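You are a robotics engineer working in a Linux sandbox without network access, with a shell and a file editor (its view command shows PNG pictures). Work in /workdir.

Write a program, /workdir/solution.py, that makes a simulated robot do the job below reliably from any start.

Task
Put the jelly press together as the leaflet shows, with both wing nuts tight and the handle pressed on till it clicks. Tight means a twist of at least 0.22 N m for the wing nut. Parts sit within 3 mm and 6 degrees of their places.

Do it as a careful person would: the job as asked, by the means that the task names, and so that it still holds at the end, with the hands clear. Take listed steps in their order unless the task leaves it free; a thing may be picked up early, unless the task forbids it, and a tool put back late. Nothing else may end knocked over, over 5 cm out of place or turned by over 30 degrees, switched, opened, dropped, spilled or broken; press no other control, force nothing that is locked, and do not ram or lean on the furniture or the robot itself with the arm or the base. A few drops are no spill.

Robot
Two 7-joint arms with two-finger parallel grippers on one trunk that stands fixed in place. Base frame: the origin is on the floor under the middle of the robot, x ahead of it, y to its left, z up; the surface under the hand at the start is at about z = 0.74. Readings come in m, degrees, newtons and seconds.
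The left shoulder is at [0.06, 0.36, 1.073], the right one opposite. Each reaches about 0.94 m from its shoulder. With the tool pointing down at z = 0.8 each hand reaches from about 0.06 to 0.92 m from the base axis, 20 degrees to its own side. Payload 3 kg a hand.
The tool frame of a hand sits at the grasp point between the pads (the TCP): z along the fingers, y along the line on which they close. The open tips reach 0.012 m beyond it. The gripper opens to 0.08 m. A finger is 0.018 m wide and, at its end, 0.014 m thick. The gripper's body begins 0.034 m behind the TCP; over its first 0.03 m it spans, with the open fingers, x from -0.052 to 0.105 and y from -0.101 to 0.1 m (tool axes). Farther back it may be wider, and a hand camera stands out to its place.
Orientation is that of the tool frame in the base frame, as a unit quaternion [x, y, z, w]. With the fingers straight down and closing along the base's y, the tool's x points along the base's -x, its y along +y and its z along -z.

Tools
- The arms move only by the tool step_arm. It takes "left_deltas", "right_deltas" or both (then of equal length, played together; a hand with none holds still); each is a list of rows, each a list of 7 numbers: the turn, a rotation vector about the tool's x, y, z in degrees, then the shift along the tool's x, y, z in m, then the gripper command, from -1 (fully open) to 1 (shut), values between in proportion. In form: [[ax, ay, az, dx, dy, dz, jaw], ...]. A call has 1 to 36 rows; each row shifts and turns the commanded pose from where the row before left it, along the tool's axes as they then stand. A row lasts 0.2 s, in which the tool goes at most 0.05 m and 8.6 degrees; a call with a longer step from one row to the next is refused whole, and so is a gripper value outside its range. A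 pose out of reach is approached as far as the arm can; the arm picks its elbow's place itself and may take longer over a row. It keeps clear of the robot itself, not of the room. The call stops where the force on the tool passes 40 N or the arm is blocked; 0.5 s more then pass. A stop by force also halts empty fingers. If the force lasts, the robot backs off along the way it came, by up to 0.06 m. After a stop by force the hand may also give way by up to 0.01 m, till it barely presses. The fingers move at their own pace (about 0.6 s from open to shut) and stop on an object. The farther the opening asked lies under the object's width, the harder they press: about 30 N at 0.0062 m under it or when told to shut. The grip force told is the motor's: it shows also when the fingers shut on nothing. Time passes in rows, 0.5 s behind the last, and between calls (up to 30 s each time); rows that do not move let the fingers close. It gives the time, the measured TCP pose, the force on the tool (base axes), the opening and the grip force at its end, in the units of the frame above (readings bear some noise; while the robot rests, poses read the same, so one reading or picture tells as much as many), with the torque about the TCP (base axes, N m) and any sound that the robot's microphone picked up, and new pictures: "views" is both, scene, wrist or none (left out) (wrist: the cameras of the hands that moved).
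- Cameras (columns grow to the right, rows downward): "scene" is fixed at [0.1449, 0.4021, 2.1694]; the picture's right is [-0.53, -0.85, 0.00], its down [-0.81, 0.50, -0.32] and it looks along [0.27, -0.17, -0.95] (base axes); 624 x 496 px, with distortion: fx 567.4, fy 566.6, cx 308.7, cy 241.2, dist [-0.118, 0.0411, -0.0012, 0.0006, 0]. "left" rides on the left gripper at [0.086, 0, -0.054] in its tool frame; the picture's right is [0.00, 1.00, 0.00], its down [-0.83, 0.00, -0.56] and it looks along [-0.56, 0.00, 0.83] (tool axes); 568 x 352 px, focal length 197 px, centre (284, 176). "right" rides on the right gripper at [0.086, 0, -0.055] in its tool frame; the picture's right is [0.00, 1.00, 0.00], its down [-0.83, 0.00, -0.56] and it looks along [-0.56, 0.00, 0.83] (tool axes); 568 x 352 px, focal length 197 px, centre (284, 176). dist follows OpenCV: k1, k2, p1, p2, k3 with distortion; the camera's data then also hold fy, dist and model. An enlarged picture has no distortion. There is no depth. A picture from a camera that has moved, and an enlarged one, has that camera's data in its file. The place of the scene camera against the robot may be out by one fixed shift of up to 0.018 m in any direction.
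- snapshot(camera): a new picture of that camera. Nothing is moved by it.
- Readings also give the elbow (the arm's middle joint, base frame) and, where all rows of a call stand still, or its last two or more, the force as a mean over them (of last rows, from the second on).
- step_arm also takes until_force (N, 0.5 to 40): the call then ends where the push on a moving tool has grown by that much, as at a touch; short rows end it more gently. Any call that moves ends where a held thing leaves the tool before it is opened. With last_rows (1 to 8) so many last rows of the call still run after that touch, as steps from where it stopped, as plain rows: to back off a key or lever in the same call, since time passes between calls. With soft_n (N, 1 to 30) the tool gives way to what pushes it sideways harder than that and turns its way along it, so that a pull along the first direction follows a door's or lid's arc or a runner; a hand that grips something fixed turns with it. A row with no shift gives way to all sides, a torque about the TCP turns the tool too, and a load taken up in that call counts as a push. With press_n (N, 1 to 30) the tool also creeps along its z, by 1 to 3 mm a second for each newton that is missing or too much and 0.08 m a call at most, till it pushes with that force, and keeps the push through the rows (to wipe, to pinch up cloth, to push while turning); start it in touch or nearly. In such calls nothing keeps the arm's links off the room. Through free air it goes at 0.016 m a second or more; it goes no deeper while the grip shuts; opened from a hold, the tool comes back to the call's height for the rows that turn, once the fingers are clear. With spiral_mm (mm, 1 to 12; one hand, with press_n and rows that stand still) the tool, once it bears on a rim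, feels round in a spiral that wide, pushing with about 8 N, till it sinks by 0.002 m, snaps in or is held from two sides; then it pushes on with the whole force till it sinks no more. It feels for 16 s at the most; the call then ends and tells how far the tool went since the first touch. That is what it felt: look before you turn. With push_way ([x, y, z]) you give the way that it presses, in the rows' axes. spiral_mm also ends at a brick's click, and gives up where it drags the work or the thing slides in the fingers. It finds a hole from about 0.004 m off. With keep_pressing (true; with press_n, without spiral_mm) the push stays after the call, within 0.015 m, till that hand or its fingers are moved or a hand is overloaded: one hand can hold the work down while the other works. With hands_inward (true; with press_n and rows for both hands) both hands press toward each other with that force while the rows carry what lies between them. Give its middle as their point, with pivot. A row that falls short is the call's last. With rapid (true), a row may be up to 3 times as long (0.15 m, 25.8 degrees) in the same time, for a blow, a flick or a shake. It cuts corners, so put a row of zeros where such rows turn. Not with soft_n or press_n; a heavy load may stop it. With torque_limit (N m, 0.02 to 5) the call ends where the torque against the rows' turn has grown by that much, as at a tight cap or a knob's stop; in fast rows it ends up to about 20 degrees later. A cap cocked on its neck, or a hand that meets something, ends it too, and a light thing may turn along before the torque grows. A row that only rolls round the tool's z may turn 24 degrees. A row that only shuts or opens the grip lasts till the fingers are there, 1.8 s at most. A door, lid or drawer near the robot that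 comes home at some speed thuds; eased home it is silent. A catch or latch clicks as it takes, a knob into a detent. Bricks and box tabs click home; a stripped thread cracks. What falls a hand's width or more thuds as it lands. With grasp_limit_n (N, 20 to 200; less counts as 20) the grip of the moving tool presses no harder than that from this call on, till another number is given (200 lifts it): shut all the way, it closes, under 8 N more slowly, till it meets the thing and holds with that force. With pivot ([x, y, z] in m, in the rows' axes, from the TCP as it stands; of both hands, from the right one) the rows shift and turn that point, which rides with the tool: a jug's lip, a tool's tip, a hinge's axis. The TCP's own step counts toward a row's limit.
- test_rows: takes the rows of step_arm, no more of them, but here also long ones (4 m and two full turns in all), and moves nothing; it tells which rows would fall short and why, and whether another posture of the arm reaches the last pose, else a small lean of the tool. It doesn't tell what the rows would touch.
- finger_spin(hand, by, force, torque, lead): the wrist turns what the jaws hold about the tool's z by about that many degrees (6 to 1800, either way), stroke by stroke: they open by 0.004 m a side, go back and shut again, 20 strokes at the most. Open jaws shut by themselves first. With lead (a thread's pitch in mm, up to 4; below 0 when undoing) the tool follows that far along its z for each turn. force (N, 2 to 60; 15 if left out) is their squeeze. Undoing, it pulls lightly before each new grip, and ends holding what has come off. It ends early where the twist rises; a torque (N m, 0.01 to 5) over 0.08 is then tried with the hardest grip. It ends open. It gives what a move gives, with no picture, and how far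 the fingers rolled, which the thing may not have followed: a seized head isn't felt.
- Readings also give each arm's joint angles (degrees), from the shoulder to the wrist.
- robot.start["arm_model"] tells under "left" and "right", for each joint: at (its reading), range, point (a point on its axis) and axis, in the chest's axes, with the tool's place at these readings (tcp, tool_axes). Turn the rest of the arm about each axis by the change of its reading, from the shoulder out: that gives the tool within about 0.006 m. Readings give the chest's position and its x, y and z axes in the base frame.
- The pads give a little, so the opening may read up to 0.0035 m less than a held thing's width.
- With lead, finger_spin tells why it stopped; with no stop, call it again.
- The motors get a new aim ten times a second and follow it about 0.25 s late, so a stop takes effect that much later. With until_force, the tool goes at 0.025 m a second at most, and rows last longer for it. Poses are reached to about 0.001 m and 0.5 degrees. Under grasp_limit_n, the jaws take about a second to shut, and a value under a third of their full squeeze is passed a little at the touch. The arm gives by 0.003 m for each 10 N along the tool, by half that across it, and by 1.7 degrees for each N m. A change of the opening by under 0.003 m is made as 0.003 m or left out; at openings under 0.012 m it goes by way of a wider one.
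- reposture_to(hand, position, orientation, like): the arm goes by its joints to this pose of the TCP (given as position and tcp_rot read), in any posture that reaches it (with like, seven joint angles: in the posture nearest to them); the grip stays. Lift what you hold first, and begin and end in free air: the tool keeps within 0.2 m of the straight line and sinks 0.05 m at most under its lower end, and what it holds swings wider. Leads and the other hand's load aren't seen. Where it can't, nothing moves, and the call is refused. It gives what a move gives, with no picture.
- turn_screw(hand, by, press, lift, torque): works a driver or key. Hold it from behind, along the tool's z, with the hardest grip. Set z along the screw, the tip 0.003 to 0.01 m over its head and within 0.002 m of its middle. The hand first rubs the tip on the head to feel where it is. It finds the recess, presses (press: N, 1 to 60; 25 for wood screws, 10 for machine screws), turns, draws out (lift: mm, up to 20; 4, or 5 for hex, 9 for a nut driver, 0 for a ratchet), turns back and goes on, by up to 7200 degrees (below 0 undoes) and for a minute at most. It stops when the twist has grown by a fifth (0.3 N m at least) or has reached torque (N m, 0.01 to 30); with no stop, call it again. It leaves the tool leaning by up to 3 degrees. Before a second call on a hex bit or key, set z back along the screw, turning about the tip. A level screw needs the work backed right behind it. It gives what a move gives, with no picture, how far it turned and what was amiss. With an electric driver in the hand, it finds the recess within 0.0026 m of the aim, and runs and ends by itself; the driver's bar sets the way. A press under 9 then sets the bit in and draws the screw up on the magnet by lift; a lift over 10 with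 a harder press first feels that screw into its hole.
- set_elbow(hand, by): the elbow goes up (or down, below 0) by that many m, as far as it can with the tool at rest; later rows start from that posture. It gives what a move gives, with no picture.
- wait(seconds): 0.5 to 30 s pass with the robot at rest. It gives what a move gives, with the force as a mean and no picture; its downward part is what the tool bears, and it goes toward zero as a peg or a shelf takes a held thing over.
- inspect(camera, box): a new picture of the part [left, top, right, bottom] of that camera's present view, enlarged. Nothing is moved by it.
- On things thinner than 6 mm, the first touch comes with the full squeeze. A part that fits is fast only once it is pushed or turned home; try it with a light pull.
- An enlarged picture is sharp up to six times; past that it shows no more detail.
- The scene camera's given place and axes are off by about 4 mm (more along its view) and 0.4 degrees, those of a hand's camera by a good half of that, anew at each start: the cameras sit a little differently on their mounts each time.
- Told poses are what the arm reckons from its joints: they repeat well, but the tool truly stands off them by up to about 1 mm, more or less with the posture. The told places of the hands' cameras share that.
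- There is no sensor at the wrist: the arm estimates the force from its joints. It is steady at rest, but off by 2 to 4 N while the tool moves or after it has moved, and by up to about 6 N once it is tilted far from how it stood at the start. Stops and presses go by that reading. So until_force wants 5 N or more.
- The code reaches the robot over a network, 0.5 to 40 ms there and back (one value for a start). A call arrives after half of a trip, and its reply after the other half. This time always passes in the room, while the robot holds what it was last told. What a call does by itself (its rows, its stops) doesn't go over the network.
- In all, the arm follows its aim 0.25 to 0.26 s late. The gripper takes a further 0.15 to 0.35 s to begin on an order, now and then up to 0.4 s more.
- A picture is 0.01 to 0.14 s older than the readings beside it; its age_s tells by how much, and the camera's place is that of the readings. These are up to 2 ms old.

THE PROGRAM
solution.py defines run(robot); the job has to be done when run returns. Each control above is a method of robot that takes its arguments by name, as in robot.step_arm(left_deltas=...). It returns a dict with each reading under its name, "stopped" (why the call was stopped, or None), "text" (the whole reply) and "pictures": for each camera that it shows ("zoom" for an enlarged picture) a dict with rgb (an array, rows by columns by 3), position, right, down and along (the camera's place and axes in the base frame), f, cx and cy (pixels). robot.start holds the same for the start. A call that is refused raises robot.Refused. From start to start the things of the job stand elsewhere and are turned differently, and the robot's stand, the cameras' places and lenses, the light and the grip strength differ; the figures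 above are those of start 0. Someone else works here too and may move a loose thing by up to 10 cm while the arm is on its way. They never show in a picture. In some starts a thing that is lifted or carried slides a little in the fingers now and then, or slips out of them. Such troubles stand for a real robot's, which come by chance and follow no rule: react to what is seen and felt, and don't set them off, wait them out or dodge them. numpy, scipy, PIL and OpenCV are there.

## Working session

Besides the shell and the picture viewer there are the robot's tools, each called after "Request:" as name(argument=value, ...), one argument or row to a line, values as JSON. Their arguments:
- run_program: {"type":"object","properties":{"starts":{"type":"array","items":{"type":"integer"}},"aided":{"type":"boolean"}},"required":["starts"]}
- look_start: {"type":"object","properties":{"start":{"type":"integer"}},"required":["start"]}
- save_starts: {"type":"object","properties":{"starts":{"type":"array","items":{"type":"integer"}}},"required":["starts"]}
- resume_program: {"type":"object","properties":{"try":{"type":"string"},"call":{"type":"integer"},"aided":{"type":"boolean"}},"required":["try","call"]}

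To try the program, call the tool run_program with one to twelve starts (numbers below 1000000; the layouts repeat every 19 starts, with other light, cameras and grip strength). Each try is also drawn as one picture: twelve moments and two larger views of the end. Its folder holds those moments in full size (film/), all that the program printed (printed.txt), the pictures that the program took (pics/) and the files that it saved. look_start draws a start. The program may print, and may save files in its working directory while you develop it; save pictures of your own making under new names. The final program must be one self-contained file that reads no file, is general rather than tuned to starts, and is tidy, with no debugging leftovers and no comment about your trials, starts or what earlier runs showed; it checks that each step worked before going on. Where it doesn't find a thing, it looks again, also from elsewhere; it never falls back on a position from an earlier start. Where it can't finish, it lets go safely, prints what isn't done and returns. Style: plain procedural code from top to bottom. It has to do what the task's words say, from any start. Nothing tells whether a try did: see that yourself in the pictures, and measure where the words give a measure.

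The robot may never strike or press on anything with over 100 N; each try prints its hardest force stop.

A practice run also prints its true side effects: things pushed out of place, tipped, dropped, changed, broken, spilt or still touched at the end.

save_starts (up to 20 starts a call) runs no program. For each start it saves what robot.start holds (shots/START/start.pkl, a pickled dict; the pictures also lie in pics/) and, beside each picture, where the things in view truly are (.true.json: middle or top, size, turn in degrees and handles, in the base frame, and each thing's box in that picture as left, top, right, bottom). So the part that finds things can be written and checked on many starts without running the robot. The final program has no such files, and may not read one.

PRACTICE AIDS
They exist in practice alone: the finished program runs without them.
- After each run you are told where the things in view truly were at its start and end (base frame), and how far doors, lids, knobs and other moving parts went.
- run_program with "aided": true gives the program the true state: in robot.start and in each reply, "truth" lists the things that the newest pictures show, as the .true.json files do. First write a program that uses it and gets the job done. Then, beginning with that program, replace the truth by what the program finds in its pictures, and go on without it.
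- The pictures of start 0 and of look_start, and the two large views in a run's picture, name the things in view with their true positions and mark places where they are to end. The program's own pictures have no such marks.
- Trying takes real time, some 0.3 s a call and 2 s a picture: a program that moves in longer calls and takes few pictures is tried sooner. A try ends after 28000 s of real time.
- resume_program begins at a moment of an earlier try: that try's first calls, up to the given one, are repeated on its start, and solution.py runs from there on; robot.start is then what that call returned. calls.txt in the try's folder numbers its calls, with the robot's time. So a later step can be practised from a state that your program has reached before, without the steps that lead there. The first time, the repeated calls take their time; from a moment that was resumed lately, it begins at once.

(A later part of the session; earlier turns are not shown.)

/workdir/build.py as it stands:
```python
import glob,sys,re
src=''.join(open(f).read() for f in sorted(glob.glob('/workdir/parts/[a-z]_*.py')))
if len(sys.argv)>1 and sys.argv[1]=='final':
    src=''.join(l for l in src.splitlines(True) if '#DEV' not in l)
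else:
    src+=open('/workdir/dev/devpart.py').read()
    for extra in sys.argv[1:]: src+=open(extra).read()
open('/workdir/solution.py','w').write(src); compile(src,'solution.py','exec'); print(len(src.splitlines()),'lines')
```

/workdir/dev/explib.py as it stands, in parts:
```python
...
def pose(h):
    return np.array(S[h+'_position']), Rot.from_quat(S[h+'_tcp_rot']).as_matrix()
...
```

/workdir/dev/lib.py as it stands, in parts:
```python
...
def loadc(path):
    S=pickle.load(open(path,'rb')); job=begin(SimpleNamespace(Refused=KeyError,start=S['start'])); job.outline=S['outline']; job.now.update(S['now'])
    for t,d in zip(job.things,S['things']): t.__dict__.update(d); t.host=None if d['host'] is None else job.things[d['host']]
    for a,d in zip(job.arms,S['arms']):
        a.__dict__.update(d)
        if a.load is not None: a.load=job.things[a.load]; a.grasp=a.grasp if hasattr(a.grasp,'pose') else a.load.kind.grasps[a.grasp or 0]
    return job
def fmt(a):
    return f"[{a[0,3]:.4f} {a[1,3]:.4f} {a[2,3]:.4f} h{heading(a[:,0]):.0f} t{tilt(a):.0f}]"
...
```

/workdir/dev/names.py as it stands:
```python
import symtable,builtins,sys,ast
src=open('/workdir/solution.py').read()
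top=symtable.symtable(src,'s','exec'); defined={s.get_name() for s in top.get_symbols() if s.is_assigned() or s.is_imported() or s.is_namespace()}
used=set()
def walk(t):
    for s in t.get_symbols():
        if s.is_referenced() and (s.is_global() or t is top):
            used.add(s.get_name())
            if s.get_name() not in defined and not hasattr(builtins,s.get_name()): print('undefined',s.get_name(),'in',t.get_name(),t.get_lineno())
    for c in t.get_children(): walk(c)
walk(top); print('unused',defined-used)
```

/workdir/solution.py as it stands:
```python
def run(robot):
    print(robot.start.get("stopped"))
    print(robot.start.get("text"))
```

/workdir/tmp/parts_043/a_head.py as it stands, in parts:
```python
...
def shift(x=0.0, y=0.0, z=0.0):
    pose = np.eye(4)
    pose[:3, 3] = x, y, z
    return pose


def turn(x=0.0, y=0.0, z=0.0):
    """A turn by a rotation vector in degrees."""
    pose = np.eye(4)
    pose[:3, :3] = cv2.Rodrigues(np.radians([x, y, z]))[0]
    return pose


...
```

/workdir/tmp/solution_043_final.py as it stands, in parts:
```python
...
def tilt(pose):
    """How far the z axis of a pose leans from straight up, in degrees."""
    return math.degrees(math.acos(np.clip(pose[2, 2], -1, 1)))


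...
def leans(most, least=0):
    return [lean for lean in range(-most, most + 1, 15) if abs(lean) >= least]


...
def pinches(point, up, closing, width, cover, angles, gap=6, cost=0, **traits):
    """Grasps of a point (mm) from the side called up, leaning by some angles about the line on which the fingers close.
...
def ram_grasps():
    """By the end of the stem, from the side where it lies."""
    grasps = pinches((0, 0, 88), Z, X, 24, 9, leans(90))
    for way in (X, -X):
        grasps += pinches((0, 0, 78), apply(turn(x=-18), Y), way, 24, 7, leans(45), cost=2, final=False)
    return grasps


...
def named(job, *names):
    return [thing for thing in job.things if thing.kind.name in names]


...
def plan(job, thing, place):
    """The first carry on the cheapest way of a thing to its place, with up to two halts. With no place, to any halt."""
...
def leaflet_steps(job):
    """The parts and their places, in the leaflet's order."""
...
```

```bash
cd /workdir; python build.py final; grep -l "stops so far" -r runs/0*/printed.txt runs/0*/log.txt runs/0*/trace.txt 2>/dev/null | head; grep -h " press " runs/04[124]_start*/log.txt | cut -c1-110 | head -40; grep -n "def trace" -A 14 dev/devpart.py; tail -14 runs/044_start308/trace.txt | cut -c1-230
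```

```text
1913 lines
runs/045_start308/printed.txt
 631   press 24 (-0.7 0.2 -3.0 -0.1 0.1 0.0) []
 633   press 30 (0.4 0.4 -2.1 0.1 -0.2 0.0) ['heard: snap']
 713   press 24 (-0.1 -0.2 -2.2 -0.0 -0.4 -0.0) []
 715   press 30 (0.0 -0.6 -1.2 0.0 -0.1 0.0) ['heard: snap']
 629   press 24 (0.4 0.4 -0.8 0.1 -0.1 0.0) ['heard: snap']
 633   press 24 (-0.1 -0.1 -1.0 -0.0 0.0 -0.0) ['heard: snap']
 661   press 24 (-0.3 0.0 -1.7 -0.0 0.0 -0.0) []
 663   press 30 (-0.2 -0.6 -0.6 -0.0 0.0 -0.0) ['heard: snap']
 699   press 24 (-0.6 -0.0 -0.3 0.0 -0.1 0.0) ['heard: snap']
 895   press 24 (-0.0 -0.3 -1.5 -0.0 -0.2 -0.0) ['heard: snap']
 650   press 24 (-0.0 -0.2 -2.4 0.2 -0.0 0.0) []
 652   press 30 (-0.0 0.3 -1.9 0.1 -0.1 0.0) ['heard: snap']
 668   press 24 (-0.3 -0.3 -1.7 0.1 0.0 -0.0) ['heard: snap']
 713   press 24 (0.1 -1.0 -2.4 -0.0 0.0 -0.0) []
 715   press 30 (-0.1 -0.3 -1.2 0.3 0.0 -0.0) ['heard: snap']
 610   press 24 (0.2 -0.1 -3.0 0.3 0.0 -0.0) []
 612   press 30 (0.2 -0.2 -1.7 -0.0 0.0 -0.0) ['heard: snap']
 608   press 24 (-0.3 0.3 -0.8 0.1 -0.1 0.0) ['heard: snap']
 658   press 24 (-0.6 -0.9 -2.1 0.2 -0.0 0.0) []
 660   press 30 (0.0 0.1 -1.0 0.1 -0.1 0.0) ['heard: snap']
 682   press 24 (-0.5 -0.1 -2.9 0.1 -0.1 0.0) []
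 684   press 30 (0.4 -0.9 -1.8 0.1 -0.1 0.0) ['heard: snap']
 712   press 24 (0.3 -0.6 -2.2 -0.2 0.0 0.0) ['heard: snap']
 710   press 24 (-0.3 -0.4 -1.0 -0.1 0.1 0.0) ['heard: snap']
 698   press 24 (-0.2 0.3 -1.0 -0.1 -0.1 -0.0) ['heard: snap']
 690   press 24 (0.1 -0.6 -1.2 0.1 0.2 -0.0) ['heard: snap']
 652   press 24 (-0.9 -0.2 -2.6 -0.1 -0.1 -0.0) []
 654   press 30 (-0.2 -0.2 -1.5 -0.2 0.0 0.0) ['heard: snap']
 655   press 24 (-0.2 0.1 -1.4 -0.0 0.0 -0.0) []
 657   press 30 (0.2 0.0 -0.4 -0.1 0.1 0.0) ['heard: snap']
 657   press 24 (-0.3 0.6 -1.7 0.2 -0.0 0.0) ['heard: snap']
 705   press 24 (-0.2 -0.6 -3.1 0.1 -0.2 0.0) ['heard: thud']
 707   press 30 (0.1 0.3 -1.7 0.1 -0.2 0.0) ['heard: thud', 'heard: snap']
 702   press 24 (0.2 -0.8 -0.8 0.2 -0.1 0.0) ['heard: snap']
 650   press 24 (0.0 -0.4 -2.6 0.1 0.1 -0.0) []
 652   press 30 (0.4 -0.4 -1.5 0.1 0.1 -0.0) ['heard: snap']
 672   press 24 (0.6 -0.1 -2.8 0.1 -0.1 0.0) []
 674   press 30 (-0.3 -0.6 -1.9 0.1 -0.1 0.0) ['heard: snap']
16:def trace(job, arm, control, arguments):
17-    COUNT.calls += 1
18-    n = job.now; s = arm.side
19-    extra = {k: v for k, v in arguments.items() if k in ("until_force", "press_n", "torque_limit", "spiral_mm", "soft_n")}
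20-    rows = arguments.get(s + "_deltas")
21-    open("trace.txt", "a").write(f"{COUNT.calls:4d} t{n['clock']:.0f} {s} {len(rows) if rows else 'swing'} {extra or ''} {fmt(tool_pose(job, arm))} w{n[s+'_width']*1000:.1f} g{n[s+'_grip_force']} F{fmt(n[s+'_contact_force'])} T{n[s+'_torque']} q{[round(x) for x in n[s+'_joint angles']]} {n['stopped'] or ''}\n")
22-    open("texts.txt", "a").write(f"{COUNT.calls:4d} {n['text']}\n")
23-    if n["stopped"] and "as much as was asked" not in n["stopped"]: say("  STOP", n["stopped"][:110])
24-    for l in n["text"].splitlines():
25-        if l.startswith("heard"): say("  HEARD", l)
26-def keep(job, arm, picture, view):
27-    COUNT.calls += 1; COUNT.pics += 1
28-    view.number = COUNT.calls
29-    p = dict(picture); p["state"] = {k: v for k, v in job.now.items() if k not in ("text", "arm_model", "pictures", "truth")}
30-    p["side"], p["mount"], p["white"], p["pivot"] = arm.side, arm.mount, arm.white, arm.pivot
 665 t1236 right 1  [0.6018 0.0831 1.0116 h-111 t165] w40.1 g0.1 F(-1.0 1.2 -1.1) T[-0.09, -0.3, -0.2] q[37, 23, 1, 99, 10, 45, -37] 
 666 t1237 right 4  [0.6014 0.0832 1.0712 h-111 t165] w40.1 g0.1 F(-0.5 1.1 -1.0) T[-0.1, -0.05, -0.22] q[36, 20, 2, 95, 9, 52, -36] 
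 668 t1239 right 1  [0.6014 0.0833 1.0713 h-111 t165] w50.2 g0.2 F(-0.6 1.1 -0.7) T[-0.1, -0.04, -0.23] q[36, 20, 2, 95, 9, 52, -36] 
 670 t1240 right 3  [0.6024 0.0817 1.0485 h-112 t180] w50.2 g0.0 F(0.2 1.0 -0.1) T[-0.03, -0.08, -0.06] q[40, 28, -1, 82, 0, 69, -30] 
 671 t1242 right 1  [0.6023 0.0818 1.0489 h-111 t180] w0.0 g28.5 F(0.4 1.2 -0.8) T[0.04, -0.03, -0.11] q[40, 28, -1, 82, 0, 70, -30] 
 672 t1246 right 26 {'until_force': 24} [0.6021 0.0817 1.0315 h-112 t180] w0.0 g27.7 F(-0.2 -0.4 1.3) T[0.15, -0.04, -0.02] q[39, 29, 0, 84, 0, 67, -30] stopped in row 18 (right hand): the force on the tool changed by as much as w
 673 t1247 right 1  [0.6018 0.0827 1.0380 h-111 t180] w0.0 g27.7 F(-1.1 1.1 -1.5) T[0.06, -0.21, 0.0] q[39, 29, 0, 83, 0, 68, -29] 
 674 t1250 right 20 {'until_force': 30} [0.6029 0.0824 1.0306 h-112 t180] w0.0 g27.4 F(0.3 -0.4 0.9) T[-0.05, 0.07, -0.04] q[39, 29, 0, 84, 0, 67, -29] stopped in row 15 (right hand): the force on the tool changed by as much as wa
 675 t1251 right 1  [0.6017 0.0822 1.0377 h-112 t180] w0.0 g27.8 F(-1.4 0.6 -1.6) T[-0.14, -0.19, -0.13] q[39, 28, 0, 83, 0, 68, -29] 
 676 t1252 right 2  [0.6017 0.0820 1.0674 h-112 t180] w0.0 g27.7 F(-0.3 0.4 -1.1) T[-0.22, 0.06, -0.24] q[39, 28, 0, 80, 0, 72, -29] 
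 677 t1253 right 1  [0.6017 0.0820 1.0674 h-111 t180] w50.2 g0.0 F(-0.5 0.0 -1.2) T[-0.19, 0.07, -0.23] q[39, 28, 0, 80, 0, 72, -30] 
 679 t1254 left swing  [0.3304 0.6201 1.1498 h-135 t180] w53.3 g0.1 F(-1.1 1.2 1.3) T[-0.12, 0.05, -0.05] q[-42, -33, -2, 139, -1, 74, 2] 
 680 t1257 right swing  [0.6062 -0.3810 1.1527 h-168 t180] w50.2 g0.2 F(-0.7 1.3 0.1) T[-0.02, -0.04, 0.07] q[4, -3, -6, 110, 0, 73, -14] 
 681 t1260 right swing  [0.3306 -0.6195 1.1497 h135 t180] w50.2 g0.0 F(-0.2 1.1 -0.7) T[-0.03, 0.09, -0.13] q[-43, -33, -1, 139, -1, 74, 2] 
```

```bash
cd /workdir; grep -c "stops so far" runs/0[34]*/texts.txt | grep -v ":0" | head; grep -h "stops so far" runs/0*/texts.txt | sort | uniq -c | head; f=$(grep -l "stops so far" runs/0*/texts.txt | tail -1); echo $f; grep -n -B22 "stops so far" $f | grep -E "stops so far|stopped|^[0-9]+-[ ]*[0-9]+ " | cut -c1-220 | head -14; echo; tail -3 runs/044_start308/texts.txt; grep -A22 "^ 674 " runs/044_start308/texts.txt | tail -6
```

```text
runs/036_start120/texts.txt:586
runs/038_start3/texts.txt:97
runs/039_start18/texts.txt:68
runs/040_start16/texts.txt:359
    906 stops so far: 1, the hardest at 40 N
     19 stops so far: 1, the hardest at 43 N
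     16 stops so far: 2, the hardest at 40 N
      2 stops so far: 2, the hardest at 43 N
    577 stops so far: 2, the hardest at 52 N
    176 stops so far: 3, the hardest at 40 N
     47 stops so far: 3, the hardest at 43 N
runs/040_start16/texts.txt
12110- 819 clock: 1538.5
12132:stops so far: 1, the hardest at 40 N
12134- 820 clock: 1544.1
12156:stops so far: 1, the hardest at 40 N
12157- 821 clock: 1545.6
12177:stops so far: 1, the hardest at 40 N
12178- 822 clock: 1547.4
12198:stops so far: 1, the hardest at 40 N
12199- 823 clock: 1549.3
12218:stops so far: 1, the hardest at 40 N
12219- 824 clock: 1551.2
12238:stops so far: 1, the hardest at 40 N
12239- 826 clock: 1552.1
12259:stops so far: 1, the hardest at 40 N

right_elbow: [-0.0191, -0.29, 1.3821]
chest position: [0.0001, -0.0, 1.073]
chest axes: [[1.0, 0.0, 0.0], [0.0, 1.0, 0.0], [0.0, 0.0, 1.0]]
right joints allow a turn about the tool's z of: [160.0, -190.0]
chest position: [0.0, -0.0001, 1.073]
chest axes: [[1.0, 0.0, 0.0001], [0.0, 1.0, 0.0], [-0.0001, 0.0, 1.0]]
heard: snap
stopped in row 15 (right hand): the force on the tool changed by as much as was asked; the commanded pose now lies on the row's line, as far along as the tool got
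 675 clock: 1250.8
```

```bash
cd /workdir; for f in $(grep -l "stops so far" runs/0*/texts.txt); do d=$(dirname $f); c=$(awk '/^ *[0-9]+ clock/{c=$1} /stops so far/{print c; exit}' $f); echo "== $d $c"; awk -v c=$c '$1==c' $d/trace.txt | cut -c1-250; awk -v c=$c '$1<=c+1 && $1>=c-25' $d/log.txt | grep -E "PLAN|gripped|STOP|SETBACK|stroke|pull|down" | tail -3 | cut -c1-150; done; cat runs/043_start308/pics/751_zoom.json | head -c 600
```

```text
== runs/029_start0 436
 436 t687 right 1  [0.5273 0.0953 0.7526 h-121 t180] w54.0 g0.1 F(1.1 1.7 0.1) T[-0.34, 0.17, 0.0] q[43, 46, 2, 101, -2, 33, -14] stopped in row 1 (right hand): the force on the tool passed its limit at 40 N (the readings are from after the stop); th
 435   down (0.0 -0.8 0.8 0.1 -0.1 0.3) (1.4 1.2 1.4)
 436   STOP stopped in row 1 (right hand): the force on the tool passed its limit at 40 N (the readings are from after the
 437 PLAN nut 13.52 left 41.60 1.39 False [0.5275 0.0950 0.7567 h60 t155]
== runs/029_start11 349
 349 t516 right 1  [0.8768 -0.4253 0.7560 h57 t135] w27.4 g40.3 F(7.6 -0.1 3.8) T[-0.14, 0.59, 0.47] q[-12, 79, 1, 43, 53, 57, 79] stopped in row 1 (right hand): the force on the tool passed its limit at 40 N (the readings are from after the stop); t
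 338 PLAN beam 8.08 right 28.00 2.27 True [0.8743 -0.4231 0.7570 h60 t135]
 349   STOP stopped in row 1 (right hand): the force on the tool passed its limit at 40 N (the readings are from after the
 349 gripped beam 28.00 27.40 (1.7 0.8 -1.5 0.1 -0.2 0.0)
== runs/036_start120 79
  79 t172 left swing  [0.5936 0.3378 0.9163 h2 t152] w26.3 g30.7 F(3.1 0.6 12.8) T[0.05, -0.02, -0.12] q[1, 25, 0, 106, 2, 78, -177] stopped (left hand): the force on the tool passed its limit at 40 N (the readings are from after the stop); the comma
  78 PLAN pan 16.31 left 26.93 7.65 False [0.5802 0.3543 1.0666 h13 t158]
  79   STOP stopped (left hand): the force on the tool passed its limit at 40 N (the readings are from after the stop); th
  79 SETBACK the left arm was stopped on its way
== runs/038_start3 148
 148 t250 right 7 {'until_force': 8} [0.6756 -0.2459 0.7681 h-138 t180] w10.9 g0.0 F(0.2 0.8 1.9) T[-0.01, -0.25, 0.09] q[9, 40, 1, 108, -1, 31, -31] stopped in row 7 (right hand): the force on the tool passed its limit at 40 N (the readings are from
 126 gripped ram 24.00 23.00 (-0.1 -0.2 -0.0 0.1 -0.2 0.2)
 131 SETBACK the ram slipped out of the fingers
 148   STOP stopped in row 7 (right hand): the force on the tool passed its limit at 40 N (the readings are from after the
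== runs/039_start18 2014
2014 t4189 left 21 {'until_force': 36} [0.6293 -0.0350 1.0433 h-159 t180] w0.0 g0.7 F(0.8 -0.8 4.0) T[-0.07, 0.22, -0.27] q[36, 27, -1, 85, 0, 68, 56] stopped in row 12 (left hand): the force on the tool passed its limit at 43 N (the readings are fro
1994 PLAN handle 0.81 left 28.00 0.14 True [0.6296 -0.0357 1.0409 h-160 t165]
2002   down (1.0 -0.2 -4.7 -0.0 -0.0 -0.4) (-0.1 -1.2 0.9)
2014   STOP stopped in row 12 (left hand): the force on the tool passed its limit at 43 N (the readings are from after the
== runs/040_start16 819
 819 t1538 left 1  [0.8630 0.4615 0.7559 h66 t149] w17.8 g6.0 F(-1.6 -1.5 -1.8) T[0.26, 0.1, 0.17] q[0, 70, -6, 57, -34, 43, -92] stopped in row 1 (left hand): the force on the tool passed its limit at 40 N (the readings are from after the stop); the
 811 PLAN nut 29.58 left 16.00 4.14 False [0.8637 0.4641 0.7563 h64 t152]
 819   STOP stopped in row 1 (left hand): the force on the tool passed its limit at 40 N (the readings are from after the 
 820 gripped nut 16.00 17.50 (0.6 0.7 -0.5 0.0 -0.2 -0.2)
{"position": [0.5713, 0.0026, 1.1234], "right": [-0.9295, 0.3687, -0.0022], "down": [0.3048, 0.7719, 0.5579], "along": [0.2074, 0.518, -0.8299], "f": 316.7, "cx": 302.5, "cy": 179.9, "age_s": 0.034}
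```

```bash
cd /workdir/dev; cat > t57.py <<'EOF'
from lib import *
n=0
for r in sorted(glob.glob('/workdir/runs/0[34]*_start*'))[::-1]:
    if not os.path.exists(r+'/log.txt'): continue
    for l in [l for l in open(r+'/log.txt') if 'PLAN ram' in l]:
        c=int(l.split()[0]); f=r+'/c%04d.pkl'%c
        if not os.path.exists(f): continue
        try: job=loadc(f)
        except Exception as e: continue
        ram,=named(job,'ram')
        if ram.pose is None or not ram.found or tilt(ram.pose)<30 or any(a.load for a in job.arms): continue
        job.failures=[]; name,place=[s for s in leaflet_steps(job) if s[0]=='ram'][0]; o=[]
        side=[g for g in ram_grasps() if not g.final]
        for G in (pinches((0,0,88),Z,X,24,9,leans(90))+side,ram_grasps()):
            ram.kind.grasps=G; ram.rests=[]; k=plan(job,ram,place)
            o.append('inf' if k.cost==np.inf else '%.1f %s %s g%.1f t%.0f'%(k.cost,k.arm.side[0],k.place is place,k.grasp.cost,tilt(k.start)))
        print(r[-12:],c,fmt(ram.pose),o,flush=True); n+=1
        if n>=22: sys.exit()
EOF
timeout 500 python t57.py; cd ..; python build.py final; python dev/names.py; awk 'length>135' solution.py | wc -l; diff tmp/solution_043_final.py solution.py
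```

```text
s/040_start6 1364 [0.5310 0.4453 0.7798 h-16 t110] ['18.9 r False g2.6 t148', '18.9 r False g2.6 t148']
1913 lines
unused {'run'}
0
791,792c791,793
<     """By the end of the stem, from the side where it lies."""
<     grasps = pinches((0, 0, 88), Z, X, 24, 9, leans(90))
---
>     """By the end of the stem, best straight, which centres it in the basket. From the side where it lies."""
>     grasps = [grasp for lean in [-10, -5, 5, 10] + leans(90)
>               for grasp in pinches((0, 0, 88), Z, X, 24, 9, [lean], cost=min(abs(lean) / 7, 2))]
```

```bash
cd /workdir/dev; cat > t58.py <<'EOF'
from lib import *
rng=np.random.default_rng(1)
for r in sorted(glob.glob('/workdir/runs/04[12]_start*'))[:19]:
    c=int([l for l in open(r+'/log.txt') if 'PLAN ram' in l][0].split()[0]); job=loadc(r+'/c%04d.pkl'%c)
    ram,=named(job,'ram'); rest=ram.kind.rests[1][0]
    ram.pose=shift(*(ram.pose[:2,3]+rng.uniform(-.03,.03,2)),TABLE)@turn(z=rng.uniform(0,360))@rest
    job.failures=[]; name,place=[s for s in leaflet_steps(job) if s[0]=='ram'][0]; o=[]
    side=[g for g in ram_grasps() if not g.final]
    for G in (pinches((0,0,88),Z,X,24,9,leans(90))+side,ram_grasps()):
        ram.kind.grasps=G; ram.rests=[]; k=plan(job,ram,place)
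        o.append('inf' if k.cost==np.inf else '%.1f %s %s g%.1f w%.0f t%.0f'%(k.cost,k.arm.side[0],k.place is place,k.grasp.cost,k.grasp.give*1e3,tilt(k.start)))
    print(r[-3:],fmt(ram.pose),o,flush=True)
EOF
timeout 550 python t58.py
```

```text
200 [0.6297 0.5421 0.7770 h52 t108] ['19.7 l False g2.6 w5 t147', '19.9 l False g2.6 w5 t147']
201 [0.5298 0.3711 0.7770 h152 t108] ['15.6 l False g2.6 w5 t150', '15.6 l False g2.6 w5 t150']
202 [0.6473 0.5929 0.7770 h-162 t108] ['16.0 l False g2.6 w5 t150', '16.4 l False g2.6 w5 t150']
203 [0.3144 0.5733 0.7770 h-166 t108] ['16.2 l False g2.6 w5 t150', '16.4 l False g2.6 w5 t150']
204 [0.6791 0.5380 0.7770 h109 t108] ['18.3 l False g2.1 w5 t165', '18.9 l False g2.1 w5 t165']
205 [0.6444 0.4401 0.7770 h145 t108] ['15.9 l False g2.6 w5 t150', '16.1 l False g2.6 w5 t150']
206 [0.3927 0.2515 0.7770 h-90 t108] ['19.0 r False g2.1 w5 t165', '19.3 r False g2.1 w5 t165']
207 [0.5565 0.4488 0.7770 h-7 t108] ['18.6 l False g2.1 w5 t159', '18.8 l False g2.1 w5 t159']
208 [0.6770 0.4941 0.7770 h-165 t108] ['16.0 l False g2.6 w5 t150', '16.0 l False g2.6 w5 t150']
209 [0.4966 0.5274 0.7770 h-11 t108] ['18.4 l False g2.1 w5 t159', '18.4 l False g2.1 w5 t159']
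210 [0.5472 0.2518 0.7770 h-136 t108] ['17.3 l False g2.6 w5 t150', '17.3 l False g2.6 w5 t150']
211 [0.4027 0.4553 0.7770 h-30 t108] ['30.3 l False g2.1 w5 t160', '30.8 l False g2.1 w5 t160']
212 [0.6288 0.4315 0.7770 h165 t108] ['17.5 l False g2.1 w5 t159', '17.7 l False g2.1 w5 t159']
213 [0.4825 0.5864 0.7770 h-53 t108] ['18.9 l False g2.1 w5 t159', '19.1 l False g2.1 w5 t159']
214 [0.4394 0.3384 0.7770 h-58 t108] ['17.6 r False g2.6 w5 t150', '17.6 r False g2.6 w5 t150']
215 [0.5569 0.5266 0.7770 h-89 t108] ['18.2 l False g2.6 w5 t147', '18.5 l False g2.6 w5 t147']
216 [0.6763 0.6198 0.7770 h-114 t108] ['16.9 l False g2.6 w5 t150', '16.9 l False g2.6 w5 t150']
217 [0.5053 0.4969 0.7770 h-71 t108] ['19.2 l False g2.1 w5 t159', '19.4 l False g2.1 w5 t159']
218 [0.4639 0.3202 0.7770 h-52 t108] ['18.0 r False g2.1 w5 t159', '18.0 r False g2.1 w5 t159']
```

```bash
cd /workdir; cp -r parts tmp/parts_046; cp solution.py tmp/solution_046_final.py; wc -l solution.py
```

```text
1913 solution.py
```

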